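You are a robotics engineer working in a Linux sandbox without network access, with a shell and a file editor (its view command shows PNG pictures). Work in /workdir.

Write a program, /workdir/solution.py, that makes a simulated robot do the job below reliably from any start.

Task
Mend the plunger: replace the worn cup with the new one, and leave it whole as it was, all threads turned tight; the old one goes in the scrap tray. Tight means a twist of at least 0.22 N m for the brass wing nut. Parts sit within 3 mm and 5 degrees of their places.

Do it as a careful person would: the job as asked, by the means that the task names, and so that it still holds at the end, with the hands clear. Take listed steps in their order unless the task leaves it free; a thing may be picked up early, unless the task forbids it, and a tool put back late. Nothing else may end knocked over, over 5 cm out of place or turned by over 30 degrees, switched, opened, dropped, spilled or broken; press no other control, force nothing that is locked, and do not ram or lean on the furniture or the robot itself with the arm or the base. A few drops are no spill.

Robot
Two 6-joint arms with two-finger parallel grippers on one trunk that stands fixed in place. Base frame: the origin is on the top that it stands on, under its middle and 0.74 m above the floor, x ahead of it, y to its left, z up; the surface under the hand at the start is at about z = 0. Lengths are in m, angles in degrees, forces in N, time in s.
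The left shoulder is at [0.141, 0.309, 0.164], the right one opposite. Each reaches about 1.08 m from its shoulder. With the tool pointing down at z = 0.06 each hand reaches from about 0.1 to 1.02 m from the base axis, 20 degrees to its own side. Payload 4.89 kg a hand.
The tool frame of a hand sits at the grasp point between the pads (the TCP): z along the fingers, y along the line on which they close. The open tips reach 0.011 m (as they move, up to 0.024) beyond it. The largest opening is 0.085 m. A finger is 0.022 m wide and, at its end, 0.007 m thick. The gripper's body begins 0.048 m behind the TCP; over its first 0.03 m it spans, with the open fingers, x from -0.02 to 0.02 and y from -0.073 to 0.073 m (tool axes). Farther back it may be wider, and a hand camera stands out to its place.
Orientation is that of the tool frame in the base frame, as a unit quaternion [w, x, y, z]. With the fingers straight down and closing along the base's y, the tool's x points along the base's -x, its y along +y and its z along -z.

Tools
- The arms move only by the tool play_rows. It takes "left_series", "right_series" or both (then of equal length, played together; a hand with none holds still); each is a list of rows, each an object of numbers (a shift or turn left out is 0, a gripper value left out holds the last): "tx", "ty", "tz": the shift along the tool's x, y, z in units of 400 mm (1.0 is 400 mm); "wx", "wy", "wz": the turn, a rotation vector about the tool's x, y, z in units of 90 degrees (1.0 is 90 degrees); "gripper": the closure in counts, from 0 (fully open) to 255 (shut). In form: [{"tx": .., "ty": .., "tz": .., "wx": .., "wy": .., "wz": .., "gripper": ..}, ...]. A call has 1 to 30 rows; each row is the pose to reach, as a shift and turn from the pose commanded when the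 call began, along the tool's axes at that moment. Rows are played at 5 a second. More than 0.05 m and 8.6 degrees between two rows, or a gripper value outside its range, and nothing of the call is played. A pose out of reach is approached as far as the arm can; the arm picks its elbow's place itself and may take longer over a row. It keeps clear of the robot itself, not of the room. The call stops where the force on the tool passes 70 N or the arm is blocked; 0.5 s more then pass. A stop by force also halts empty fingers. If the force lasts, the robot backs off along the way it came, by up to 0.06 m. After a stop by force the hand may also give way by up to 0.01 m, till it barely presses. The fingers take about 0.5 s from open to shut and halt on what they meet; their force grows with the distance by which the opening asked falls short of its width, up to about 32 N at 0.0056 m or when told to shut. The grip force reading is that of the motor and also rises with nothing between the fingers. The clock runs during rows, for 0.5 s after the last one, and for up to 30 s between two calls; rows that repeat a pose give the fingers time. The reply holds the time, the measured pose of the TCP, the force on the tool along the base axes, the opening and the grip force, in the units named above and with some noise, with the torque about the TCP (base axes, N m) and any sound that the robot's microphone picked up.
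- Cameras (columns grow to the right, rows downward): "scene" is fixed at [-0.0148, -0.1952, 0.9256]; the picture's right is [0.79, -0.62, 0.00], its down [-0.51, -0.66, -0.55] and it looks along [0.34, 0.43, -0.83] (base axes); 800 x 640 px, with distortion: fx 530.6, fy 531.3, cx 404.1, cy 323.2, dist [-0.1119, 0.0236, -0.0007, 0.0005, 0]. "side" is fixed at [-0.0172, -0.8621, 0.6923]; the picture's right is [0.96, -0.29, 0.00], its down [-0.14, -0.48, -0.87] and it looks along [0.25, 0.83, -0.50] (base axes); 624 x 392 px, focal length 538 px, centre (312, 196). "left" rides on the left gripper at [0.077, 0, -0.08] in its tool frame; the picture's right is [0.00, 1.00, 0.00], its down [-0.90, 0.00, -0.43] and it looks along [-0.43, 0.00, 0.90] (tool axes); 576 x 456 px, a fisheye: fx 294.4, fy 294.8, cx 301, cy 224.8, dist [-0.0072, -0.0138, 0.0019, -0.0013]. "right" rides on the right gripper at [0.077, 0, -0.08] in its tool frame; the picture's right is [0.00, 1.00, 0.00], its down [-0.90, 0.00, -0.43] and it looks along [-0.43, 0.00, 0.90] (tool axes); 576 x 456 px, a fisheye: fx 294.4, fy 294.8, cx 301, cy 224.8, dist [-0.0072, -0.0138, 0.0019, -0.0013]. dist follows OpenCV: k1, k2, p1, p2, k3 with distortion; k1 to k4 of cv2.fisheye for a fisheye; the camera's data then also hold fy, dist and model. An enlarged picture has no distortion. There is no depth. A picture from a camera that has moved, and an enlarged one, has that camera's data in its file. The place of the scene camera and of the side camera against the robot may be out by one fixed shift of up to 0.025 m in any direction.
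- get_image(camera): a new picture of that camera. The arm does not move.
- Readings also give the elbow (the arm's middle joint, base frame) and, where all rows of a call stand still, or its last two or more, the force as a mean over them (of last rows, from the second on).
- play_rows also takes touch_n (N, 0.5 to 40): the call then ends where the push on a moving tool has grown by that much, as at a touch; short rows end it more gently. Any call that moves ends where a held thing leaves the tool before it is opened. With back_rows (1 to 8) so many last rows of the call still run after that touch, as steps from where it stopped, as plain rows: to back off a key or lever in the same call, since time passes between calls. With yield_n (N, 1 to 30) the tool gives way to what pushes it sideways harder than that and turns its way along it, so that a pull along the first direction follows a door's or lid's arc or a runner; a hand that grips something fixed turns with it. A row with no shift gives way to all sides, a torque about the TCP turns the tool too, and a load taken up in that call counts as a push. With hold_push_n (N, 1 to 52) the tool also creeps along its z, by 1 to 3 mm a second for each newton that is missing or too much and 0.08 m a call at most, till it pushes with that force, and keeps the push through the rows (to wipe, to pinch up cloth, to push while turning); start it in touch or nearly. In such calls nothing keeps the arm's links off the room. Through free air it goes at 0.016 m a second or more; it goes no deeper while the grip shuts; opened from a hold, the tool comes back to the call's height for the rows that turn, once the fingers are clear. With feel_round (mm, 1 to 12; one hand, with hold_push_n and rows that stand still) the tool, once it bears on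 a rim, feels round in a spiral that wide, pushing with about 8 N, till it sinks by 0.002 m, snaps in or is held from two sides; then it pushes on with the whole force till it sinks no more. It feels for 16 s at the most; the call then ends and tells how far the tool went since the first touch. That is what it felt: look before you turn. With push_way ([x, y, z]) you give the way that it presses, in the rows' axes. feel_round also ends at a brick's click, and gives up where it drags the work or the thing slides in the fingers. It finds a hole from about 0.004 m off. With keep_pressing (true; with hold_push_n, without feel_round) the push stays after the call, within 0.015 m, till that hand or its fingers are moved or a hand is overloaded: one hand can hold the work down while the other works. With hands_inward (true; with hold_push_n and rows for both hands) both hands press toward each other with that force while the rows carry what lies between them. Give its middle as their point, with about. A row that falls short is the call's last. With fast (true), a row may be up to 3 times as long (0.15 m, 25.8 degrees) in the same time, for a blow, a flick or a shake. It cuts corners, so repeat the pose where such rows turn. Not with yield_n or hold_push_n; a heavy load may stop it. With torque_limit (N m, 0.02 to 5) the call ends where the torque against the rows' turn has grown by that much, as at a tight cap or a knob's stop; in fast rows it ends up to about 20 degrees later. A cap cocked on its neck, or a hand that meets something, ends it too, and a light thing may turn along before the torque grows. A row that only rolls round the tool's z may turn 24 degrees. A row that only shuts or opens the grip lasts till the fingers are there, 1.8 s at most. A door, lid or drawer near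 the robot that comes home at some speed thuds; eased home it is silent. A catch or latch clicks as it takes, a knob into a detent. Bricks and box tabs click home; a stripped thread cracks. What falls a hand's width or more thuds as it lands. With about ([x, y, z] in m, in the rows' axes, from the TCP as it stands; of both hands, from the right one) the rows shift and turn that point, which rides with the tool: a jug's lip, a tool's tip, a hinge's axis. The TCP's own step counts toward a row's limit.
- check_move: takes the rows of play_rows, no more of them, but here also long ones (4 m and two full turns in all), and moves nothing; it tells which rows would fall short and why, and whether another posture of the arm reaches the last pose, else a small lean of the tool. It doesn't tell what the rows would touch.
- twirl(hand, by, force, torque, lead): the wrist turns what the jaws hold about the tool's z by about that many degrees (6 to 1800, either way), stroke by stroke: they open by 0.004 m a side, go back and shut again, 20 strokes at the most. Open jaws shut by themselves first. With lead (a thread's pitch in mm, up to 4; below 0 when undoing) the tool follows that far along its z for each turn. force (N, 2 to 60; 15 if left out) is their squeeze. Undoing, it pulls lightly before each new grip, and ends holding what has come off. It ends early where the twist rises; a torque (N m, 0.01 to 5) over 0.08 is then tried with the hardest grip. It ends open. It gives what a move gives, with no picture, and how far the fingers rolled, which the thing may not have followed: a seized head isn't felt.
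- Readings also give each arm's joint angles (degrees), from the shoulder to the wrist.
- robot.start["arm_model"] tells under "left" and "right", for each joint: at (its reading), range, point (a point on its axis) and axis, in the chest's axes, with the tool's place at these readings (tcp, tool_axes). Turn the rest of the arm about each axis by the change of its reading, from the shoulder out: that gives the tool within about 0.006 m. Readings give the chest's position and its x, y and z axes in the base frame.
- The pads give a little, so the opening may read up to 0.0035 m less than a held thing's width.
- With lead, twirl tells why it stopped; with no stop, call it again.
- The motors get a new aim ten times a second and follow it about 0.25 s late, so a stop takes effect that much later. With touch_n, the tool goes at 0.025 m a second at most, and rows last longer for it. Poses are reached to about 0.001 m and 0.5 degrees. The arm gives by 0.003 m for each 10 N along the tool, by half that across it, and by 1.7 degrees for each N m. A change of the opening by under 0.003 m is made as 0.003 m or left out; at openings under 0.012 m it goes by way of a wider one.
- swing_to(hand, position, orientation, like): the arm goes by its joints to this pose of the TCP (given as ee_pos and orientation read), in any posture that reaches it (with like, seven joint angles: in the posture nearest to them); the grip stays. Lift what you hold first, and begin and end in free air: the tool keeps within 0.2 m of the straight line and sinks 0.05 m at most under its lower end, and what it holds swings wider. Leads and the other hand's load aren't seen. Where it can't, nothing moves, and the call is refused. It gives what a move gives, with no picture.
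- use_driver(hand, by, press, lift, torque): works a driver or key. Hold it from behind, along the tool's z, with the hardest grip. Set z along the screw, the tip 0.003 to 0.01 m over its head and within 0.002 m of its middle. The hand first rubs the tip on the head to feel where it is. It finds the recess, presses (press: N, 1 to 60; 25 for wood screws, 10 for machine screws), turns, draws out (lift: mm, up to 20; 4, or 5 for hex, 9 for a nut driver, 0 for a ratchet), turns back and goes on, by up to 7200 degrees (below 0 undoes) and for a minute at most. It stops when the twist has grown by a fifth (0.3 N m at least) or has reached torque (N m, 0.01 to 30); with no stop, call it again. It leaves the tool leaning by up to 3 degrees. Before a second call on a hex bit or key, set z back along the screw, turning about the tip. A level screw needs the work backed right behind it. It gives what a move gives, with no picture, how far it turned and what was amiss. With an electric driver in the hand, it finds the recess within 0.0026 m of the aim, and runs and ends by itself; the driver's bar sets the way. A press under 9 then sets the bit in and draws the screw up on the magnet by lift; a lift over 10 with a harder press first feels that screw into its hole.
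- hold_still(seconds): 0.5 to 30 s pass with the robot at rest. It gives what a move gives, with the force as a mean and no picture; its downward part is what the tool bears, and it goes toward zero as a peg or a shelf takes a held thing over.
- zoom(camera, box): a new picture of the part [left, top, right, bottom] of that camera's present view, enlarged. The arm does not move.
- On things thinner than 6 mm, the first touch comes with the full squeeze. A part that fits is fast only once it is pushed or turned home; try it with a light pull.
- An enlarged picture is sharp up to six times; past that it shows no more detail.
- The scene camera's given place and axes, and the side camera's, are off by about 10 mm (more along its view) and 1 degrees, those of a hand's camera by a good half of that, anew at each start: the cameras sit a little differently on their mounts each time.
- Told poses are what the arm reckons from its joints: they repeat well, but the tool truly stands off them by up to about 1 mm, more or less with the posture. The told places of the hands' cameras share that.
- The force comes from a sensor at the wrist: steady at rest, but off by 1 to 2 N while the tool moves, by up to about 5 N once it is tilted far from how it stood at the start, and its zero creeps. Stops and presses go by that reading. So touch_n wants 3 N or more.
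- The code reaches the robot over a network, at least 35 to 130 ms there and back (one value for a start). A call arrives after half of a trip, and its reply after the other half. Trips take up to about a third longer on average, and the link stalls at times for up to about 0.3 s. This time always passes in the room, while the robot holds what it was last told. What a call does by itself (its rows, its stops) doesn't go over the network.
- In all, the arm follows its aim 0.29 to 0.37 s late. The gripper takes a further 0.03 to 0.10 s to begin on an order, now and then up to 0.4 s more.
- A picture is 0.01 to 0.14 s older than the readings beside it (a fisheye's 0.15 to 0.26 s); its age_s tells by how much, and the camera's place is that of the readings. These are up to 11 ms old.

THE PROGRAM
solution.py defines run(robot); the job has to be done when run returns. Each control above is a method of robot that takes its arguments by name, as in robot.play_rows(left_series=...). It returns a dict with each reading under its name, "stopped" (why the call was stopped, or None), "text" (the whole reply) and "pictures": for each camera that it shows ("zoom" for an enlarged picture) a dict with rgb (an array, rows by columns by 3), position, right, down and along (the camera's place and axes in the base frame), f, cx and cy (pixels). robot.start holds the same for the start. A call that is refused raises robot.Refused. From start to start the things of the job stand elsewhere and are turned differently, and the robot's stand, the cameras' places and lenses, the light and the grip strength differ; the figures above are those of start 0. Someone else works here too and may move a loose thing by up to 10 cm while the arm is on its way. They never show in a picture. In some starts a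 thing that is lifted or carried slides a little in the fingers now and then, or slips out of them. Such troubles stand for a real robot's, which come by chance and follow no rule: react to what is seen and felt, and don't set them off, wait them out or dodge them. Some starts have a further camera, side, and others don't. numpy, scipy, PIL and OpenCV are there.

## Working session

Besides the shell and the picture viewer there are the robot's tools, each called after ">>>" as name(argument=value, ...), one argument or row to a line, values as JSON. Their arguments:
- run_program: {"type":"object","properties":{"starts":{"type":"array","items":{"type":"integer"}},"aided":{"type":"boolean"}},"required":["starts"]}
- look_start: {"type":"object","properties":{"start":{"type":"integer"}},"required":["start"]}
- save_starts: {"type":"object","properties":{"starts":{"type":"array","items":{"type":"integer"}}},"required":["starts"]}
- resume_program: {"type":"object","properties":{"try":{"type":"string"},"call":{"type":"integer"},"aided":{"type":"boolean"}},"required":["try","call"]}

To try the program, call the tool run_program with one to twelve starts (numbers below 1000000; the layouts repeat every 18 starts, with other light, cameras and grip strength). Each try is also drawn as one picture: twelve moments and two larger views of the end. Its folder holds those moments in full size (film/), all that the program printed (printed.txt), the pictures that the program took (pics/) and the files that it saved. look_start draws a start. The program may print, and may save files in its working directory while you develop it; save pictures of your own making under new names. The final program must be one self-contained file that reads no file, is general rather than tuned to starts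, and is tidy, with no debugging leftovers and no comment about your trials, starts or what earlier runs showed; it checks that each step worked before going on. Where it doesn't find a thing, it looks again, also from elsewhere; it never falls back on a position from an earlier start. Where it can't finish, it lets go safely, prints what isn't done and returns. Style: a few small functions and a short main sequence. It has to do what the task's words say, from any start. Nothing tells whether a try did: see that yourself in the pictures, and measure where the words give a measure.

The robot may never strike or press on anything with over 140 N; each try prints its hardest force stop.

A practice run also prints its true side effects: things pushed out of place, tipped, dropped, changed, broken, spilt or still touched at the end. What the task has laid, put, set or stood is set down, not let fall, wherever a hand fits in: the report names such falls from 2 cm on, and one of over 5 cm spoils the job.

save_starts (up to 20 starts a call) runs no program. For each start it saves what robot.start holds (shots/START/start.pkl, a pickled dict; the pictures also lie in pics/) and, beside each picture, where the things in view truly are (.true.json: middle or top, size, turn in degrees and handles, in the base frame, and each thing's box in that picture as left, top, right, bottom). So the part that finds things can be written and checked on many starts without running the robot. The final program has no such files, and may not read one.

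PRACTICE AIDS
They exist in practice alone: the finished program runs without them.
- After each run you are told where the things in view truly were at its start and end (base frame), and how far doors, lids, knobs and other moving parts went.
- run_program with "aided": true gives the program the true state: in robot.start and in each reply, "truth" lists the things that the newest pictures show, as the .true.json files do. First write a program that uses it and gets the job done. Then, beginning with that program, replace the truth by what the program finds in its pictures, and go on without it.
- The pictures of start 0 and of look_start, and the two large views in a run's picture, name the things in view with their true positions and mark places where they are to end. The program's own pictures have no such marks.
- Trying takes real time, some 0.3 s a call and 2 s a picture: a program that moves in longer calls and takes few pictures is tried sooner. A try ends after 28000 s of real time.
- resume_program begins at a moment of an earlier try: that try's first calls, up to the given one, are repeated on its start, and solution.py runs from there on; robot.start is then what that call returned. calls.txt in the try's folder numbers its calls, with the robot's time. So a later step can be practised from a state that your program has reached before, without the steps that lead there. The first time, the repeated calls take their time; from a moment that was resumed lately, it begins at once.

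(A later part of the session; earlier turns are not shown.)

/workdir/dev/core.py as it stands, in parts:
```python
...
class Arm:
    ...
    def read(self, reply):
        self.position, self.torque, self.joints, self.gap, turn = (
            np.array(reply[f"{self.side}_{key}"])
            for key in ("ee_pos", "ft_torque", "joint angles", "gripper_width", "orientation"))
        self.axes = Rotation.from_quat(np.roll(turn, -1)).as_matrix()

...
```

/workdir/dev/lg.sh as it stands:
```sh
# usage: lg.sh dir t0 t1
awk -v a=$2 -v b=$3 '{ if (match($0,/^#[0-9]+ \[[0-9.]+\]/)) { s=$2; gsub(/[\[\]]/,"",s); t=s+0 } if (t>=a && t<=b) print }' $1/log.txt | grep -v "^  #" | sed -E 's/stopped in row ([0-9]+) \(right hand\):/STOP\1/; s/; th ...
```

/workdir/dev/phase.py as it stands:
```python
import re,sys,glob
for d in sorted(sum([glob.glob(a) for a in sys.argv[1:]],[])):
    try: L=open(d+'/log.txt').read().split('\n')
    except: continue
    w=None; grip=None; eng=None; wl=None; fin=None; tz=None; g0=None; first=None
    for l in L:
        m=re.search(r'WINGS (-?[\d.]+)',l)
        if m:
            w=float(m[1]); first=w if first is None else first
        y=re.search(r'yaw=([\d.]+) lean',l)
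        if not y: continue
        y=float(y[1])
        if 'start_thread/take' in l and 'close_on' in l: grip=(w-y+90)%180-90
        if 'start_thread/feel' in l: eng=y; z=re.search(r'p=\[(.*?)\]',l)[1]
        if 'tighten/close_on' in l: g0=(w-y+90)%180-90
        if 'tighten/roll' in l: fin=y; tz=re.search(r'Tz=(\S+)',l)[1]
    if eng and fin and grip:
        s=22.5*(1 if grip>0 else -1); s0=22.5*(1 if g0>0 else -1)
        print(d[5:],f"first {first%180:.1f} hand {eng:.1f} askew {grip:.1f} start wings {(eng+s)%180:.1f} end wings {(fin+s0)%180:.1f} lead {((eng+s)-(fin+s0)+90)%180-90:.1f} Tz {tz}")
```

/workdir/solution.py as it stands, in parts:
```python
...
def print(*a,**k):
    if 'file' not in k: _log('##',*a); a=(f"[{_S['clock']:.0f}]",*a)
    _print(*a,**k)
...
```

```bash
cd /workdir; python3 dev/phase.py 'runs/030_*' | cut -d' ' -f1,14-; bash dev/lg.sh runs/030_start322 325 352 170 | grep -v "follow/"; echo; bash dev/lg.sh runs/030_start316 148 290 150 | grep -v "follow/" | head -70
```

```text
030_start312 lead 16.3 Tz 0.43
030_start313 lead 16.1 Tz 0.48
030_start314 lead 16.4 Tz 0.42
030_start315 lead 15.5 Tz 0.41
030_start316 lead 18.5 Tz 0.5
030_start317 lead 14.6 Tz 0.43
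030_start318 lead 17.1 Tz 0.48
030_start319 lead 14.7 Tz 0.42
030_start320 lead 62.8 Tz 0.5
030_start321 lead 16.8 Tz 0.45
030_start322 lead 15.1 Tz 0.4
030_start323 lead 18.0 Tz 0.51
#233 [326.9] put_on/feel p=[0.12,0.0508,0.1082] yaw=344.8 F=[0.2,-0.6,-1.3] Tz=0.01 w=0.0327 g=24.9 STOP14 the force on the tool changed by as much as was asked
#234 [328.1] release/grip p=[0.12,0.0508,0.1084] yaw=344.8 F=[-0.3,-0.2,0.4] Tz=0.02 w=0.0637 g=0.1 
#235 [329.9] shift/move p=[0.1196,0.0506,0.2001] yaw=344.8 F=[0.3,-0.2,-1.0] Tz=-0.01 w=0.0637 g=0.1 
   FIT follower guess=[0.1192 0.0506 0.076 ] -> [0.1197 0.0514 0.0704] shown=[0.77 0.67 0.65]
   FIT valve ring guess=[ 0.2144 -0.0455  0.003 ] -> [ 0.2133 -0.0453 -0.0006] shown=[1. 1.]
#239 [331.8] grasp/grip p=[0.1196,0.0506,0.2] yaw=344.8 F=[0.3,0.6,-0.9] Tz=-0.02 w=0.0683 g=0.0 
   FIT valve ring guess=[ 0.2133 -0.0453 -0.0006] -> [ 0.2142 -0.0443  0.0004] shown=[1. 1.]
#245 [340.0] grasp/feel p=[0.2147,-0.0447,0.028] yaw=359.8 F=[0.0,-0.2,2.1] Tz=0.01 w=0.0686 g=0.2 STOP9 the force on the tool changed by as much as was asked
## putting on the valve ring: a finger met something at the valve ring
#246 [341.9] shift/move p=[0.2145,-0.0446,0.2] yaw=359.8 F=[-0.7,0.2,-0.5] Tz=0.0 w=0.0683 g=0.1 
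   FIT valve ring guess=[ 0.2065 -0.1049  0.003 ] -> [ 0.2073 -0.1049 -0.0004] shown=[1. 1.]
#249 [343.4] grasp/grip p=[0.2145,-0.0446,0.2001] yaw=359.8 F=[-0.7,0.2,-0.6] Tz=0.01 w=0.0683 g=0.1 
   FIT valve ring guess=[ 0.2073 -0.1049 -0.0004] -> [ 0.2084 -0.1048  0.0005] shown=[1. 1.]
#255 [351.9] grasp/feel p=[0.2091,-0.1048,0.0229] yaw=210.1 F=[-0.5,-0.5,0.4] Tz=0.01 w=0.0683 g=0.1 
   FIT valve ring guess=[ 0.2084 -0.1048  0.0005] -> [ 0.2084 -0.1048  0.0008] shown=[0.98 1.  ]

#105 [148.1] close_on/grip p=[0.2699,0.1,0.1474] yaw=107.4 F=[1.6,0.8,0.3] Tz=0.0 w=0.0295 g=38.8 
#106 [150.3] unscrew/roll p=[0.2696,0.0999,0.1476] yaw=287.5 F=[0.4,0.2,1.0] Tz=0.0 w=0.0295 g=38.4 
#107 [151.6] shift/move p=[0.2697,0.1,0.1514] yaw=287.4 F=[0.0,0.0,-0.6] Tz=-0.02 w=0.0295 g=38.9 
#108 [153.1] shift/move p=[0.2695,0.1003,0.2006] yaw=287.4 F=[-0.1,0.1,0.3] Tz=-0.02 w=0.0 g=31.3 STOP4 the held thing left the tool
## taking off the wing nut: the wing nut slipped out of the fingers
#109 [154.5] free_hand/grip p=[0.2695,0.1003,0.2005] yaw=287.4 F=[-0.3,-0.1,0.2] Tz=-0.02 w=0.0752 g=0.1 
   FIT wing nut guess=[0.2693 0.1004 0.116 ] -> None
   FIT wing nut guess=[0.2693 0.1004 0.116 ] -> None
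   FIT wing nut guess=[ 0.1281 -0.0165  0.003 ] -> None
   FIT wing nut guess=[ 0.1265 -0.0183  0.003 ] -> None
   FIT wing nut guess=[ 0.1246 -0.0187  0.003 ] -> None
   FIT wing nut guess=[ 0.1264 -0.0206  0.003 ] -> None
   FIT wing nut guess=[ 0.1302 -0.0189  0.003 ] -> None
   FIT wing nut guess=[ 0.1285 -0.0163  0.003 ] -> None
   ENDS [ 0.1255 -0.0144  0.019 ] 245 []
#157 [189.6] rearrange/grip p=[0.1809,0.0367,0.2201] yaw=225.0 F=[0.0,-0.4,0.8] Tz=0.0 w=0.072 g=0.1 
#162 [198.2] rearrange/feel p=[0.1259,-0.0147,0.0159] yaw=245.3 F=[0.4,-0.1,1.8] Tz=0.03 w=0.0724 g=0.6 STOP15 the force on the tool changed by as muc
#163 [199.5] shift/move p=[0.1255,-0.0147,0.0211] yaw=245.1 F=[-0.1,-0.2,-0.3] Tz=-0.02 w=0.072 g=0.0 
#164 [201.3] rearrange/grip p=[0.1254,-0.0147,0.0218] yaw=245.1 F=[-0.5,-0.6,3.3] Tz=-0.02 w=0.0476 g=38.5 
   check: 32 refused,last:  row 8 (row 8: the arm would meet the other arm; short by 0.102 m and 0.0 degrees; no clear posture re
## taking off the wing nut: the wing nut slipped out of the fingers
#199 [206.8] free_hand/grip p=[0.1261,-0.015,0.1855] yaw=245.2 F=[-0.4,0.2,0.2] Tz=-0.02 w=0.0756 g=0.0 
#200 [208.1] shift/move p=[0.1261,-0.0151,0.1999] yaw=245.2 F=[-0.3,-0.4,-0.5] Tz=-0.01 w=0.0756 g=0.2 
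   FIT wing nut guess=[0.2693 0.1004 0.116 ] -> None
   FIT wing nut guess=[0.2693 0.1004 0.116 ] -> None
   FIT wing nut guess=[ 0.117  -0.0199  0.003 ] -> None
   FIT wing nut guess=[ 0.1204 -0.0208  0.003 ] -> None
   FIT wing nut guess=[ 0.1212 -0.0175  0.003 ] -> None
   FIT wing nut guess=[ 0.1195 -0.019   0.003 ] -> None
   FIT wing nut guess=[ 0.1171 -0.0193  0.003 ] -> None
   FIT wing nut guess=[ 0.1184 -0.0203  0.003 ] -> None
   FIT wing nut guess=[ 0.1221 -0.019   0.003 ] -> None
   FIT wing nut guess=[ 0.1204 -0.0163  0.003 ] -> None
   ENDS [ 0.1202 -0.0189  0.019 ] 200 []
#254 [249.2] rearrange/grip p=[0.1694,0.033,0.22] yaw=224.8 F=[-0.5,0.1,0.4] Tz=0.01 w=0.0724 g=0.1 
#259 [257.2] rearrange/feel p=[0.1204,-0.0185,0.0157] yaw=200.0 F=[-0.1,-0.1,2.0] Tz=0.01 w=0.0728 g=0.2 STOP15 the force on the tool changed by as mu
#260 [258.5] shift/move p=[0.1204,-0.0188,0.0207] yaw=200.0 F=[0.2,-0.2,0.0] Tz=-0.02 w=0.0724 g=0.0 
#261 [260.7] rearrange/grip p=[0.1198,-0.019,0.0238] yaw=200.0 F=[-1.4,-1.4,9.6] Tz=-0.02 w=0.0293 g=38.4 
   check: 32 refused,last:  row 9 (row 9: the arm would meet the other arm; short by 0.104 m and 0.0 degrees; no clear posture re
#299 [276.3] set_down/feel p=[0.3256,0.2998,0.023] yaw=120.1 lean=55.2 F=[-1.2,2.3,3.1] Tz=-0.08 w=0.0293 g=38.3 STOP11 the force on the tool changed 
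#300 [277.7] release/grip p=[0.3255,0.2998,0.0229] yaw=120.0 lean=55.0 F=[-1.6,1.9,2.3] Tz=-0.14 w=0.0724 g=0.0 
#301 [279.6] shift/move p=[0.3255,0.2997,0.2] yaw=119.9 lean=54.8 F=[-1.3,1.8,1.9] Tz=-0.15 w=0.0724 g=0.0 
   FIT wing nut guess=[0.3285 0.2872 0.003 ] -> [ 0.3284  0.2884 -0.0003] shown=[0.88 1.  ]
   WINGS -84.0 true None
#304 [280.8] grasp/grip p=[0.3256,0.2997,0.1998] yaw=119.9 lean=54.8 F=[-1.3,1.7,2.0] Tz=-0.16 w=0.0724 g=0.1 
   FIT wing nut guess=[ 0.3284  0.2884 -0.0003] -> [ 0.3299  0.2895 -0.0003] shown=[0.83 1.  ]
#310 [288.9] grasp/feel p=[0.3293,0.2887,0.0265] yaw=118.2 F=[-0.1,-0.2,0.3] Tz=0.0 w=0.0724 g=0.0 
   FIT wing nut guess=[ 0.3299  0.2895 -0.0003] -> [0.3298 0.2897 0.0005] shown=[0.69 1.  ]
#312 [289.9] grasp/feel p=[0.33,0.29,0.0261] yaw=118.2 F=[0.0,0.2,0.7] Tz=0.0 w=0.0724 g=0.1 
```

>>> run_program(
  starts=[324,325,326,327,328,329,330,331,332,333,334,335],
)

```text
start 324: the program ran to its end; ended at 523 s after 371 calls; force stops 0; side effects: none; picture: runs/031_start324/film.png
truly, at the start (base frame, m): new cup middle [0.36, 0.194, 0.009], turned 0.0 degrees; brass follower middle [0.27, 0.15, 0.084], turned -90.0 degrees; red valve ring middle [0.27, 0.15, 0.104], turned -90.0 degrees; brass wing nut middle [0.27, 0.15, 0.123], turned -90.0 degrees; worn cup middle [0.27, 0.15, 0.075], turned -90.0 degrees; scrap top [0.26, -0.065, 0.004], turned -90.0 degrees; leaflet middle [0.565, 0.336, 0.133], turned -82.0 degrees; scrap tray middle [0.26, -0.065, 0.015], turned -90.0 degrees
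truly, at the end (base frame, m): new cup middle [0.27, 0.151, 0.075], turned 0.0 degrees; brass follower middle [0.27, 0.151, 0.084], turned -90.0 degrees; red valve ring middle [0.27, 0.15, 0.104], turned -91.0 degrees; brass wing nut middle [0.27, 0.15, 0.123], turned 41.0 degrees; worn cup middle [0.262, -0.066, 0.013], turned -120.0 degrees; scrap top [0.26, -0.065, 0.004], turned -90.0 degrees; scrap tray middle [0.26, -0.065, 0.015], turned -90.0 degrees
[516] The plunger is mended.

start 325: the program ran to its end; ended at 534 s after 381 calls; force stops 0; side effects: none; picture: runs/031_start325/film.png
truly, at the start (base frame, m): new cup middle [0.134, 0.266, 0.009], turned -151.0 degrees; brass follower middle [0.17, 0.15, 0.084], turned -90.0 degrees; red valve ring middle [0.17, 0.15, 0.104], turned -90.0 degrees; brass wing nut middle [0.17, 0.15, 0.123], turned -90.0 degrees; worn cup middle [0.17, 0.15, 0.075], turned -90.0 degrees; scrap top [0.16, -0.065, 0.004], turned -90.0 degrees; leaflet middle [0.407, 0.396, 0.133], turned -109.0 degrees
truly, at the end (base frame, m): new cup middle [0.17, 0.15, 0.075], turned -152.0 degrees; brass follower middle [0.171, 0.15, 0.084], turned -90.0 degrees; red valve ring middle [0.17, 0.15, 0.104], turned -90.0 degrees; brass wing nut middle [0.17, 0.15, 0.123], turned 82.0 degrees; worn cup middle [0.16, -0.065, 0.013], turned -14.0 degrees; scrap top [0.16, -0.065, 0.004], turned -90.0 degrees; scrap tray middle [0.16, -0.065, 0.015], turned -90.0 degrees
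[527] The plunger is mended.

start 326: the program ran to its end; ended at 517 s after 369 calls; force stops 0; side effects: none; picture: runs/031_start326/film.png
truly, at the start (base frame, m): new cup middle [0.196, 0.28, 0.009], turned -12.0 degrees; brass follower middle [0.22, 0.15, 0.084], turned -90.0 degrees; red valve ring middle [0.22, 0.15, 0.104], turned -90.0 degrees; brass wing nut middle [0.22, 0.15, 0.123], turned -90.0 degrees; worn cup middle [0.22, 0.15, 0.075], turned -90.0 degrees; scrap top [0.21, -0.065, 0.004], turned -90.0 degrees; leaflet middle [0.516, 0.178, 0.133], turned -103.0 degrees
truly, at the end (base frame, m): new cup middle [0.22, 0.151, 0.075], turned -12.0 degrees; brass follower middle [0.22, 0.151, 0.084], turned 0.0 degrees; red valve ring middle [0.22, 0.15, 0.104], turned -165.0 degrees; brass wing nut middle [0.22, 0.15, 0.123], turned 83.0 degrees; worn cup middle [0.213, -0.064, 0.013], turned -32.0 degrees; scrap top [0.21, -0.065, 0.004], turned -90.0 degrees; scrap tray middle [0.21, -0.065, 0.015], turned -90.0 degrees; leaflet middle [0.516, 0.178, 0.133], turned -103.0 degrees
[510] The plunger is mended.

start 327: the program ran to its end; ended at 546 s after 388 calls; force stops 0; side effects: none; picture: runs/031_start327/film.png
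truly, at the start (base frame, m): new cup middle [0.198, 0.303, 0.009], turned 95.0 degrees; brass follower middle [0.27, 0.05, 0.084], turned -90.0 degrees; red valve ring middle [0.27, 0.05, 0.104], turned -90.0 degrees; brass wing nut middle [0.27, 0.05, 0.123], turned -90.0 degrees; worn cup middle [0.27, 0.05, 0.075], turned -90.0 degrees; scrap top [0.26, -0.165, 0.004], turned -90.0 degrees; leaflet middle [0.51, 0.286, 0.133], turned -84.0 degrees
truly, at the end (base frame, m): new cup middle [0.27, 0.051, 0.075], turned 94.0 degrees; brass follower middle [0.27, 0.049, 0.084], turned -90.0 degrees; red valve ring middle [0.271, 0.05, 0.104], turned -90.0 degrees; brass wing nut middle [0.27, 0.05, 0.123], turned 83.0 degrees; worn cup middle [0.26, -0.166, 0.013], turned -124.0 degrees; scrap top [0.259, -0.165, 0.004], turned -90.0 degrees; scrap tray middle [0.259, -0.165, 0.015], turned -90.0 degrees
[540] The plunger is mended.

start 328: the program ran to its end; ended at 519 s after 449 calls; force stops 0; side effects: none; picture: runs/031_start328/film.png
truly, at the start (base frame, m): new cup middle [-0.002, 0.111, 0.009], turned 153.0 degrees; brass follower middle [0.12, 0.05, 0.084], turned -90.0 degrees; red valve ring middle [0.12, 0.05, 0.104], turned -90.0 degrees; brass wing nut middle [0.12, 0.05, 0.123], turned -90.0 degrees; worn cup middle [0.12, 0.05, 0.075], turned -90.0 degrees; scrap top [0.11, -0.165, 0.004], turned -90.0 degrees; leaflet middle [0.39, 0.192, 0.133], turned -108.0 degrees
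truly, at the end (base frame, m): new cup middle [0.121, 0.05, 0.075], turned 153.0 degrees; brass follower middle [0.12, 0.05, 0.084], turned -105.0 degrees; red valve ring middle [0.121, 0.05, 0.104], turned -120.0 degrees; brass wing nut middle [0.12, 0.05, 0.123], turned 83.0 degrees; worn cup middle [0.113, -0.165, 0.013], turned -167.0 degrees; scrap top [0.11, -0.165, 0.004], turned -90.0 degrees; leaflet middle [0.39, 0.192, 0.133], turned -108.0 degrees; scrap tray middle [0.11, -0.165, 0.015], turned -90.0 degrees
[512] The plunger is mended.

start 329: the program ran to its end; ended at 521 s after 376 calls; force stops 0; side effects: none; picture: runs/031_start329/film.png
truly, at the start (base frame, m): new cup middle [0.232, 0.116, 0.009], turned -163.0 degrees; brass follower middle [0.12, 0.05, 0.084], turned -90.0 degrees; red valve ring middle [0.12, 0.05, 0.104], turned -90.0 degrees; brass wing nut middle [0.12, 0.05, 0.123], turned -90.0 degrees; worn cup middle [0.12, 0.05, 0.075], turned -90.0 degrees; scrap top [0.11, -0.165, 0.004], turned -90.0 degrees; leaflet middle [0.385, 0.15, 0.133], turned -88.0 degrees
truly, at the end (base frame, m): new cup middle [0.12, 0.049, 0.075], turned -162.0 degrees; brass follower middle [0.12, 0.05, 0.084], turned -135.0 degrees; red valve ring middle [0.12, 0.05, 0.104], turned -75.0 degrees; brass wing nut middle [0.12, 0.05, 0.123], turned 82.0 degrees; worn cup middle [0.111, -0.164, 0.013], turned -166.0 degrees; scrap top [0.11, -0.165, 0.004], turned -90.0 degrees; leaflet middle [0.385, 0.15, 0.133], turned -88.0 degrees; scrap tray middle [0.11, -0.165, 0.015], turned -90.0 degrees
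[514] The plunger is mended.

start 330: the program ran to its end; ended at 531 s after 383 calls; force stops 0; side effects: none; picture: runs/031_start330/film.png
truly, at the start (base frame, m): new cup middle [0.122, 0.29, 0.009], turned -164.0 degrees; brass follower middle [0.12, 0.1, 0.084], turned -90.0 degrees; red valve ring middle [0.12, 0.1, 0.104], turned -90.0 degrees; brass wing nut middle [0.12, 0.1, 0.123], turned -90.0 degrees; worn cup middle [0.12, 0.1, 0.075], turned -90.0 degrees; scrap top [0.11, -0.115, 0.004], turned -90.0 degrees; leaflet middle [0.375, 0.175, 0.133], turned -81.0 degrees
truly, at the end (base frame, m): new cup middle [0.12, 0.101, 0.075], turned -168.0 degrees; brass follower middle [0.12, 0.101, 0.084], turned -60.0 degrees; red valve ring middle [0.12, 0.1, 0.104], turned -52.0 degrees; brass wing nut middle [0.12, 0.1, 0.123], turned 80.0 degrees; worn cup middle [0.113, -0.113, 0.013], turned -77.0 degrees; scrap top [0.11, -0.115, 0.004], turned -90.0 degrees; leaflet middle [0.375, 0.175, 0.133], turned -81.0 degrees; scrap tray middle [0.11, -0.115, 0.015], turned -90.0 degrees
[524] The plunger is mended.

start 331: the program ran to its end; ended at 516 s after 365 calls; force stops 0; side effects: none; picture: runs/031_start331/film.png
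truly, at the start (base frame, m): new cup middle [0.258, 0.237, 0.009], turned -10.0 degrees; brass follower middle [0.17, 0.15, 0.084], turned -90.0 degrees; red valve ring middle [0.17, 0.15, 0.104], turned -90.0 degrees; brass wing nut middle [0.17, 0.15, 0.123], turned -90.0 degrees; worn cup middle [0.17, 0.15, 0.075], turned -90.0 degrees; scrap top [0.16, -0.065, 0.004], turned -90.0 degrees; leaflet middle [0.444, 0.357, 0.133], turned -79.0 degrees
truly, at the end (base frame, m): new cup middle [0.17, 0.151, 0.075], turned -11.0 degrees; brass follower middle [0.17, 0.151, 0.084], turned 150.0 degrees; red valve ring middle [0.17, 0.151, 0.104], turned -90.0 degrees; brass wing nut middle [0.17, 0.15, 0.123], turned 98.0 degrees; worn cup middle [0.159, -0.066, 0.013], turned -105.0 degrees; scrap top [0.16, -0.065, 0.004], turned -90.0 degrees; scrap tray middle [0.16, -0.065, 0.015], turned -90.0 degrees
[509] The plunger is mended.

start 332: the program ran to its end; ended at 502 s after 376 calls; force stops 0; side effects: none; picture: runs/031_start332/film.png
truly, at the start (base frame, m): new cup middle [0.328, 0.009, 0.009], turned 15.0 degrees; brass follower middle [0.22, 0.1, 0.084], turned -90.0 degrees; red valve ring middle [0.22, 0.1, 0.104], turned -90.0 degrees; brass wing nut middle [0.22, 0.1, 0.123], turned -90.0 degrees; worn cup middle [0.22, 0.1, 0.075], turned -90.0 degrees; scrap top [0.21, -0.115, 0.004], turned -90.0 degrees; leaflet middle [0.547, 0.14, 0.133], turned -91.0 degrees
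truly, at the end (base frame, m): new cup middle [0.22, 0.1, 0.075], turned 15.0 degrees; brass follower middle [0.221, 0.1, 0.084], turned -90.0 degrees; red valve ring middle [0.22, 0.1, 0.104], turned -90.0 degrees; brass wing nut middle [0.22, 0.1, 0.123], turned 127.0 degrees; worn cup middle [0.213, -0.113, 0.013], turned -78.0 degrees; scrap top [0.21, -0.115, 0.004], turned -90.0 degrees; scrap tray middle [0.21, -0.115, 0.015], turned -90.0 degrees
[330] screwing on the wing nut: the wing nut is not where it was
[495] The plunger is mended.

start 333: the program ran to its end; ended at 511 s after 475 calls; force stops 0; side effects: none; picture: runs/031_start333/film.png
truly, at the start (base frame, m): new cup middle [0.023, 0.124, 0.009], turned -143.0 degrees; brass follower middle [0.22, 0.1, 0.084], turned -90.0 degrees; red valve ring middle [0.22, 0.1, 0.104], turned -90.0 degrees; brass wing nut middle [0.22, 0.1, 0.123], turned -90.0 degrees; worn cup middle [0.22, 0.1, 0.075], turned -90.0 degrees; scrap top [0.21, -0.115, 0.004], turned -90.0 degrees; leaflet middle [0.464, 0.262, 0.133], turned -92.0 degrees
truly, at the end (base frame, m): new cup middle [0.22, 0.101, 0.075], turned -143.0 degrees; brass follower middle [0.22, 0.1, 0.084], turned -76.0 degrees; red valve ring middle [0.221, 0.1, 0.104], turned -135.0 degrees; brass wing nut middle [0.22, 0.1, 0.123], turned 88.0 degrees; worn cup middle [0.21, -0.115, 0.013], turned -123.0 degrees; scrap top [0.21, -0.115, 0.004], turned -90.0 degrees; scrap tray middle [0.21, -0.115, 0.015], turned -90.0 degrees; leaflet middle [0.464, 0.262, 0.133], turned -92.0 degrees
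[291] putting on the follower: the follower slipped out of the fingers
[505] The plunger is mended.

start 334: the program ran to its end; ended at 523 s after 387 calls; force stops 0; side effects: none; picture: runs/031_start334/film.png
truly, at the start (base frame, m): new cup middle [0.191, 0.271, 0.009], turned -137.0 degrees; brass follower middle [0.27, 0.1, 0.084], turned -90.0 degrees; red valve ring middle [0.27, 0.1, 0.104], turned -90.0 degrees; brass wing nut middle [0.27, 0.1, 0.123], turned -90.0 degrees; worn cup middle [0.27, 0.1, 0.075], turned -90.0 degrees; scrap top [0.26, -0.115, 0.004], turned -90.0 degrees; leaflet middle [0.566, 0.193, 0.133], turned -90.0 degrees
truly, at the end (base frame, m): new cup middle [0.271, 0.1, 0.075], turned -137.0 degrees; brass follower middle [0.27, 0.101, 0.084], turned -120.0 degrees; red valve ring middle [0.271, 0.101, 0.104], turned 165.0 degrees; brass wing nut middle [0.27, 0.1, 0.123], turned 96.0 degrees; worn cup middle [0.259, -0.116, 0.013], turned -89.0 degrees; scrap top [0.26, -0.115, 0.004], turned -90.0 degrees; scrap tray middle [0.26, -0.115, 0.015], turned -90.0 degrees
[272] putting on the new cup: the new cup is not where it was
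[516] The plunger is mended.

start 335: the program ran to its end; ended at 511 s after 369 calls; force stops 0; side effects: none; picture: runs/031_start335/film.png
truly, at the start (base frame, m): new cup middle [0.133, 0.091, 0.009], turned -32.0 degrees; brass follower middle [0.27, 0.05, 0.084], turned -90.0 degrees; red valve ring middle [0.27, 0.05, 0.104], turned -90.0 degrees; brass wing nut middle [0.27, 0.05, 0.123], turned -90.0 degrees; worn cup middle [0.27, 0.05, 0.075], turned -90.0 degrees; scrap top [0.26, -0.165, 0.004], turned -90.0 degrees; leaflet middle [0.509, 0.184, 0.133], turned -89.0 degrees; scrap tray middle [0.26, -0.165, 0.015], turned -90.0 degrees
truly, at the end (base frame, m): new cup middle [0.27, 0.051, 0.075], turned -32.0 degrees; brass follower middle [0.271, 0.05, 0.084], turned -90.0 degrees; red valve ring middle [0.271, 0.05, 0.104], turned -135.0 degrees; brass wing nut middle [0.27, 0.05, 0.123], turned 129.0 degrees; worn cup middle [0.261, -0.164, 0.013], turned -121.0 degrees; scrap top [0.26, -0.165, 0.004], turned -90.0 degrees; leaflet middle [0.509, 0.184, 0.133], turned -89.0 degrees; scrap tray middle [0.26, -0.165, 0.015], turned -90.0 degrees
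[504] The plunger is mended.
```

```bash
cd /workdir; python3 dev/phase.py 'runs/031_*' | awk '{printf "%s ", $NF}'; echo; cp dev/core.py solution.py; python3 -m py_compile solution.py && echo compiled; python3 -m pyflakes solution.py 2>&1 | head; awk 'length>100' solution.py | wc -l; grep -nE "open\(|truth|import (os|sys|time|pickle|json)|debug|TODO|trial|start [0-9]|print\(" solution.py; python3 - <<'E'
import ast,re,collections
src=open('/workdir/solution.py').read(); t=ast.parse(src)
names=[n.name for n in ast.walk(t) if isinstance(n,(ast.FunctionDef,ast.ClassDef))]
names+=[x.id for n in t.body if isinstance(n,ast.Assign) for tg in n.targets for x in ast.walk(tg) if isinstance(x,ast.Name)]
names+=[a.asname or a.name for n in t.body if isinstance(n,(ast.Import,ast.ImportFrom)) for a in n.names]
print('unused:',[n for n in names if len(re.findall(r'\b'+n+r'\b',src))<2])
f=[(n.end_lineno-n.lineno+1,n.name) for n in ast.walk(t) if isinstance(n,ast.FunctionDef)]
print(len(f),sorted(f)[-5:])
E
grep -n "#" solution.py | grep -v -- "-----"
```

```text
0.37 0.36 0.43 0.41 0.4 0.44 0.45 0.36 0.43 0.42 0.5 0.35 
compiled
python3.13: No module named pyflakes
0
1008:            print(f"{aim}: {trouble}")
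1010:    print(f"Not done: {aim}, and what comes after it.")
1026:        print("The plunger is mended.")
unused: ['run']
103 [(17, 'find_leaflet'), (18, 'edge_meter'), (18, 'raised_points'), (20, 'rearrange'), (21, 'survey')]
16:# edges: circles seen from above, as (radius, height over the foot); width: between the jaws;
17:# shut: the opening asked to hold it; tips: the fingertips over the foot; seat: the height of
18:# its foot on the stem; perch: the height of its middle if it is caught askew on the stem;
19:# oval: the share by which it is squashed.
36:TIGHT = 0.35  # N m: the 0.22 that is asked for, and a margin for the sensor
37:WING_RIDGE = (0.019, 0.017), (0.021, 0.019), (0.023, 0.021), (0.025, 0.024)  # radius, height
38:WING_ASKEW = 22.5  # the jaws meet flats of the nut's hub at this angle to its wings
39:TUMBLED_MIDDLE = 0.019  # about so high is the middle of a part that lies on its side
40:MAST = (0, 0), 0.055  # the middle and the radius of its foot
41:ROOM_BEHIND = 0.35  # the wrist goes no farther beyond the plunger, for the wall behind the table
46:TRAVEL, HIGH = 0.2, 0.32  # the hand and its load pass over the plunger, and over the leaflet
48:TIPPINGS = (-35, 55), (50, -35), (-15, 55), (20, -35), (0, 55)  # leans to grip and to set down
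52:# Boxes round the shut tips, fingers, body, flange and camera: middle and half size, in tool axes.
467:        self.lying = {}  # the feet of the parts that are neither on the stem nor in the hand
468:        self.tried = []  # places where the part that is wanted could not be taken or set down
721:        elif part in bench.lying:  # on the stem it may be in shadow, but cannot have moved
758:        tippings = TIPPINGS[::-1] if part is NUT else TIPPINGS  # leaning tips miss a low wing
776:    arm.shift(UP * 0.0055)  # the tips move forward as they shut
777:    if np.ptp(np.sign(bench.beyond_rim(np.linspace(*tips)))):  # they would pinch the tray's wall
```

>>> run_program(
  starts=[400,401,402,403,404,405,406,407,408,409,410,411],
)

```text
start 400: the program ran to its end; ended at 527 s after 473 calls; force stops 0; side effects: none; picture: runs/032_start400/film.png
truly, at the start (base frame, m): new cup middle [-0.002, 0.111, 0.009], turned 153.0 degrees; brass follower middle [0.12, 0.05, 0.084], turned -90.0 degrees; red valve ring middle [0.12, 0.05, 0.104], turned -90.0 degrees; brass wing nut middle [0.12, 0.05, 0.123], turned -90.0 degrees; worn cup middle [0.12, 0.05, 0.075], turned -90.0 degrees; scrap top [0.11, -0.165, 0.004], turned -90.0 degrees; leaflet middle [0.39, 0.192, 0.133], turned -108.0 degrees
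truly, at the end (base frame, m): new cup middle [0.119, 0.05, 0.075], turned 153.0 degrees; brass follower middle [0.12, 0.051, 0.084], turned -90.0 degrees; red valve ring middle [0.12, 0.051, 0.104], turned -120.0 degrees; brass wing nut middle [0.12, 0.05, 0.123], turned 81.0 degrees; worn cup middle [0.109, -0.163, 0.013], turned -1.0 degrees; scrap top [0.11, -0.165, 0.004], turned -90.0 degrees; leaflet middle [0.39, 0.192, 0.133], turned -108.0 degrees; scrap tray middle [0.11, -0.165, 0.015], turned -90.0 degrees
The plunger is mended.

start 401: the program ran to its end; ended at 509 s after 376 calls; force stops 0; side effects: none; picture: runs/032_start401/film.png
truly, at the start (base frame, m): new cup middle [0.232, 0.116, 0.009], turned -163.0 degrees; brass follower middle [0.12, 0.05, 0.084], turned -90.0 degrees; red valve ring middle [0.12, 0.05, 0.104], turned -90.0 degrees; brass wing nut middle [0.12, 0.05, 0.123], turned -90.0 degrees; worn cup middle [0.12, 0.05, 0.075], turned -90.0 degrees; scrap top [0.11, -0.165, 0.004], turned -90.0 degrees; leaflet middle [0.385, 0.15, 0.133], turned -88.0 degrees
truly, at the end (base frame, m): new cup middle [0.12, 0.05, 0.075], turned -163.0 degrees; brass follower middle [0.119, 0.05, 0.084], turned -135.0 degrees; red valve ring middle [0.12, 0.049, 0.104], turned -105.0 degrees; brass wing nut middle [0.12, 0.05, 0.123], turned 80.0 degrees; worn cup middle [0.11, -0.166, 0.013], turned -149.0 degrees; scrap top [0.11, -0.165, 0.004], turned -90.0 degrees; leaflet middle [0.385, 0.15, 0.133], turned -88.0 degrees; scrap tray middle [0.11, -0.165, 0.015], turned -90.0 degrees
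The plunger is mended.

start 402: the program ran to its end; ended at 506 s after 393 calls; force stops 0; side effects: none; picture: runs/032_start402/film.png
truly, at the start (base frame, m): new cup middle [0.122, 0.29, 0.009], turned -164.0 degrees; brass follower middle [0.12, 0.1, 0.084], turned -90.0 degrees; red valve ring middle [0.12, 0.1, 0.104], turned -90.0 degrees; brass wing nut middle [0.12, 0.1, 0.123], turned -90.0 degrees; worn cup middle [0.12, 0.1, 0.075], turned -90.0 degrees; scrap top [0.11, -0.115, 0.004], turned -90.0 degrees
truly, at the end (base frame, m): new cup middle [0.121, 0.1, 0.075], turned -154.0 degrees; brass follower middle [0.12, 0.1, 0.084], turned -120.0 degrees; red valve ring middle [0.12, 0.1, 0.104], turned -75.0 degrees; brass wing nut middle [0.12, 0.1, 0.123], turned 129.0 degrees; worn cup middle [0.111, -0.116, 0.013], turned -166.0 degrees; scrap top [0.11, -0.115, 0.004], turned -90.0 degrees; leaflet middle [0.375, 0.175, 0.133], turned -81.0 degrees; scrap tray middle [0.11, -0.115, 0.015], turned -90.0 degrees
putting on the new cup: the new cup is not where it was
The plunger is mended.

start 403: the program ran to its end; ended at 493 s after 372 calls; force stops 0; side effects: none; picture: runs/032_start403/film.png
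truly, at the start (base frame, m): new cup middle [0.258, 0.237, 0.009], turned -10.0 degrees; brass follower middle [0.17, 0.15, 0.084], turned -90.0 degrees; red valve ring middle [0.17, 0.15, 0.104], turned -90.0 degrees; brass wing nut middle [0.17, 0.15, 0.123], turned -90.0 degrees; worn cup middle [0.17, 0.15, 0.075], turned -90.0 degrees; scrap top [0.16, -0.065, 0.004], turned -90.0 degrees; leaflet middle [0.444, 0.357, 0.133], turned -79.0 degrees
truly, at the end (base frame, m): new cup middle [0.171, 0.15, 0.075], turned -10.0 degrees; brass follower middle [0.17, 0.15, 0.084], turned 150.0 degrees; red valve ring middle [0.17, 0.15, 0.104], turned -90.0 degrees; brass wing nut middle [0.17, 0.15, 0.123], turned 97.0 degrees; worn cup middle [0.158, -0.066, 0.013], turned -104.0 degrees; scrap top [0.16, -0.065, 0.004], turned -90.0 degrees; scrap tray middle [0.16, -0.065, 0.015], turned -90.0 degrees
The plunger is mended.

start 404: the program ran to its end; ended at 520 s after 372 calls; force stops 0; side effects: none; picture: runs/032_start404/film.png
truly, at the start (base frame, m): new cup middle [0.328, 0.009, 0.009], turned 15.0 degrees; brass follower middle [0.22, 0.1, 0.084], turned -90.0 degrees; red valve ring middle [0.22, 0.1, 0.104], turned -90.0 degrees; brass wing nut middle [0.22, 0.1, 0.123], turned -90.0 degrees; worn cup middle [0.22, 0.1, 0.075], turned -90.0 degrees; scrap top [0.21, -0.115, 0.004], turned -90.0 degrees; leaflet middle [0.547, 0.14, 0.133], turned -91.0 degrees
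truly, at the end (base frame, m): new cup middle [0.22, 0.101, 0.075], turned 15.0 degrees; brass follower middle [0.22, 0.1, 0.084], turned -90.0 degrees; red valve ring middle [0.219, 0.1, 0.104], turned -90.0 degrees; brass wing nut middle [0.22, 0.1, 0.123], turned 128.0 degrees; worn cup middle [0.212, -0.116, 0.013], turned -77.0 degrees; scrap top [0.21, -0.115, 0.004], turned -90.0 degrees; scrap tray middle [0.21, -0.115, 0.015], turned -90.0 degrees; leaflet middle [0.547, 0.14, 0.133], turned -91.0 degrees
The plunger is mended.

start 405: the program ran to its end; ended at 514 s after 453 calls; force stops 0; side effects: none; picture: runs/032_start405/film.png
truly, at the start (base frame, m): new cup middle [0.023, 0.124, 0.009], turned -143.0 degrees; brass follower middle [0.22, 0.1, 0.084], turned -90.0 degrees; red valve ring middle [0.22, 0.1, 0.104], turned -90.0 degrees; brass wing nut middle [0.22, 0.1, 0.123], turned -90.0 degrees; worn cup middle [0.22, 0.1, 0.075], turned -90.0 degrees; scrap top [0.21, -0.115, 0.004], turned -90.0 degrees; leaflet middle [0.464, 0.262, 0.133], turned -92.0 degrees
truly, at the end (base frame, m): new cup middle [0.22, 0.1, 0.075], turned -143.0 degrees; brass follower middle [0.22, 0.101, 0.084], turned -105.0 degrees; red valve ring middle [0.22, 0.1, 0.104], turned -135.0 degrees; brass wing nut middle [0.22, 0.1, 0.123], turned 128.0 degrees; worn cup middle [0.21, -0.115, 0.013], turned -105.0 degrees; scrap top [0.21, -0.115, 0.004], turned -90.0 degrees; scrap tray middle [0.21, -0.115, 0.015], turned -90.0 degrees; leaflet middle [0.464, 0.262, 0.133], turned -92.0 degrees
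The plunger is mended.

start 406: the program ran to its end; ended at 517 s after 371 calls; force stops 0; side effects: none; picture: runs/032_start406/film.png
truly, at the start (base frame, m): new cup middle [0.191, 0.271, 0.009], turned -137.0 degrees; brass follower middle [0.27, 0.1, 0.084], turned -90.0 degrees; red valve ring middle [0.27, 0.1, 0.104], turned -90.0 degrees; brass wing nut middle [0.27, 0.1, 0.123], turned -90.0 degrees; worn cup middle [0.27, 0.1, 0.075], turned -90.0 degrees; scrap top [0.26, -0.115, 0.004], turned -90.0 degrees; leaflet middle [0.566, 0.193, 0.133], turned -90.0 degrees
truly, at the end (base frame, m): new cup middle [0.271, 0.1, 0.075], turned -134.0 degrees; brass follower middle [0.269, 0.1, 0.084], turned -90.0 degrees; red valve ring middle [0.27, 0.099, 0.104], turned 165.0 degrees; brass wing nut middle [0.27, 0.1, 0.123], turned 97.0 degrees; worn cup middle [0.263, -0.115, 0.013], turned -121.0 degrees; scrap top [0.26, -0.115, 0.004], turned -90.0 degrees; scrap tray middle [0.26, -0.115, 0.015], turned -90.0 degrees
The plunger is mended.

start 407: the program ran to its end; ended at 489 s after 369 calls; force stops 0; side effects: none; picture: runs/032_start407/film.png
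truly, at the start (base frame, m): new cup middle [0.133, 0.091, 0.009], turned -32.0 degrees; brass follower middle [0.27, 0.05, 0.084], turned -90.0 degrees; red valve ring middle [0.27, 0.05, 0.104], turned -90.0 degrees; brass wing nut middle [0.27, 0.05, 0.123], turned -90.0 degrees; worn cup middle [0.27, 0.05, 0.075], turned -90.0 degrees; scrap top [0.26, -0.165, 0.004], turned -90.0 degrees; leaflet middle [0.509, 0.184, 0.133], turned -89.0 degrees
truly, at the end (base frame, m): new cup middle [0.271, 0.05, 0.075], turned -32.0 degrees; brass follower middle [0.27, 0.051, 0.084], turned 135.0 degrees; red valve ring middle [0.27, 0.051, 0.104], turned -15.0 degrees; brass wing nut middle [0.27, 0.05, 0.123], turned -97.0 degrees; worn cup middle [0.261, -0.166, 0.013], turned -146.0 degrees; scrap top [0.26, -0.165, 0.004], turned -90.0 degrees; leaflet middle [0.509, 0.184, 0.133], turned -89.0 degrees; scrap tray middle [0.26, -0.165, 0.015], turned -90.0 degrees
The plunger is mended.

start 408: the program ran to its end; ended at 528 s after 371 calls; force stops 0; side effects: none; picture: runs/032_start408/film.png
truly, at the start (base frame, m): new cup middle [0.23, 0.284, 0.009], turned 157.0 degrees; brass follower middle [0.27, 0.05, 0.084], turned -90.0 degrees; red valve ring middle [0.27, 0.05, 0.104], turned -90.0 degrees; brass wing nut middle [0.27, 0.05, 0.123], turned -90.0 degrees; worn cup middle [0.27, 0.05, 0.075], turned -90.0 degrees; scrap top [0.26, -0.165, 0.004], turned -90.0 degrees; leaflet middle [0.511, 0.078, 0.133], turned -84.0 degrees; scrap tray middle [0.26, -0.165, 0.015], turned -90.0 degrees
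truly, at the end (base frame, m): new cup middle [0.271, 0.05, 0.075], turned 157.0 degrees; brass follower middle [0.27, 0.05, 0.084], turned -90.0 degrees; red valve ring middle [0.271, 0.05, 0.104], turned -90.0 degrees; brass wing nut middle [0.27, 0.05, 0.123], turned 83.0 degrees; worn cup middle [0.26, -0.165, 0.013], turned -121.0 degrees; scrap top [0.26, -0.165, 0.004], turned -90.0 degrees; leaflet middle [0.511, 0.078, 0.133], turned -84.0 degrees; scrap tray middle [0.26, -0.165, 0.015], turned -90.0 degrees
The plunger is mended.

start 409: the program ran to its end; ended at 493 s after 368 calls; force stops 0; side effects: none; picture: runs/032_start409/film.png
truly, at the start (base frame, m): new cup middle [0.238, 0.326, 0.009], turned -16.0 degrees; brass follower middle [0.27, 0.1, 0.084], turned -90.0 degrees; red valve ring middle [0.27, 0.1, 0.104], turned -90.0 degrees; brass wing nut middle [0.27, 0.1, 0.123], turned -90.0 degrees; worn cup middle [0.27, 0.1, 0.075], turned -90.0 degrees; scrap top [0.26, -0.115, 0.004], turned -90.0 degrees; leaflet middle [0.53, 0.215, 0.133], turned -93.0 degrees; scrap tray middle [0.26, -0.115, 0.015], turned -90.0 degrees
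truly, at the end (base frame, m): new cup middle [0.271, 0.101, 0.075], turned -17.0 degrees; brass follower middle [0.27, 0.101, 0.084], turned -90.0 degrees; red valve ring middle [0.27, 0.101, 0.104], turned -105.0 degrees; brass wing nut middle [0.27, 0.1, 0.123], turned 83.0 degrees; worn cup middle [0.261, -0.114, 0.013], turned -102.0 degrees; scrap top [0.26, -0.115, 0.004], turned -90.0 degrees; scrap tray middle [0.26, -0.115, 0.015], turned -90.0 degrees
The plunger is mended.

start 410: the program ran to its end; ended at 507 s after 369 calls; force stops 0; side effects: none; picture: runs/032_start410/film.png
truly, at the start (base frame, m): new cup middle [0.33, 0.238, 0.009], turned -148.0 degrees; brass follower middle [0.27, 0.1, 0.084], turned -90.0 degrees; red valve ring middle [0.27, 0.1, 0.104], turned -90.0 degrees; brass wing nut middle [0.27, 0.1, 0.123], turned -90.0 degrees; worn cup middle [0.27, 0.1, 0.075], turned -90.0 degrees; scrap top [0.26, -0.115, 0.004], turned -90.0 degrees; leaflet middle [0.546, 0.142, 0.133], turned -76.0 degrees; scrap tray middle [0.26, -0.115, 0.015], turned -90.0 degrees
truly, at the end (base frame, m): new cup middle [0.271, 0.1, 0.075], turned -148.0 degrees; brass follower middle [0.27, 0.1, 0.084], turned -75.0 degrees; red valve ring middle [0.27, 0.1, 0.104], turned -135.0 degrees; brass wing nut middle [0.27, 0.1, 0.123], turned 129.0 degrees; worn cup middle [0.261, -0.115, 0.013], turned -90.0 degrees; scrap top [0.26, -0.115, 0.004], turned -90.0 degrees; scrap tray middle [0.26, -0.115, 0.015], turned -90.0 degrees; leaflet middle [0.546, 0.142, 0.133], turned -76.0 degrees
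The plunger is mended.

start 411: the program ran to its end; ended at 552 s after 377 calls; force stops 0; side effects: none; picture: runs/032_start411/film.png
truly, at the start (base frame, m): new cup middle [0.167, 0.272, 0.009], turned -75.0 degrees; brass follower middle [0.22, 0.15, 0.084], turned -90.0 degrees; red valve ring middle [0.22, 0.15, 0.104], turned -90.0 degrees; brass wing nut middle [0.22, 0.15, 0.123], turned -90.0 degrees; worn cup middle [0.22, 0.15, 0.075], turned -90.0 degrees; scrap top [0.21, -0.065, 0.004], turned -90.0 degrees; scrap tray middle [0.21, -0.065, 0.015], turned -90.0 degrees; leaflet middle [0.514, 0.328, 0.133], turned -84.0 degrees
truly, at the end (base frame, m): new cup middle [0.221, 0.15, 0.075], turned -75.0 degrees; brass follower middle [0.22, 0.15, 0.084], turned 135.0 degrees; red valve ring middle [0.22, 0.15, 0.104], turned -75.0 degrees; brass wing nut middle [0.22, 0.15, 0.123], turned 114.0 degrees; worn cup middle [0.209, -0.065, 0.013], turned -121.0 degrees; scrap top [0.21, -0.065, 0.004], turned -90.0 degrees; scrap tray middle [0.21, -0.065, 0.015], turned -90.0 degrees
The plunger is mended.
```

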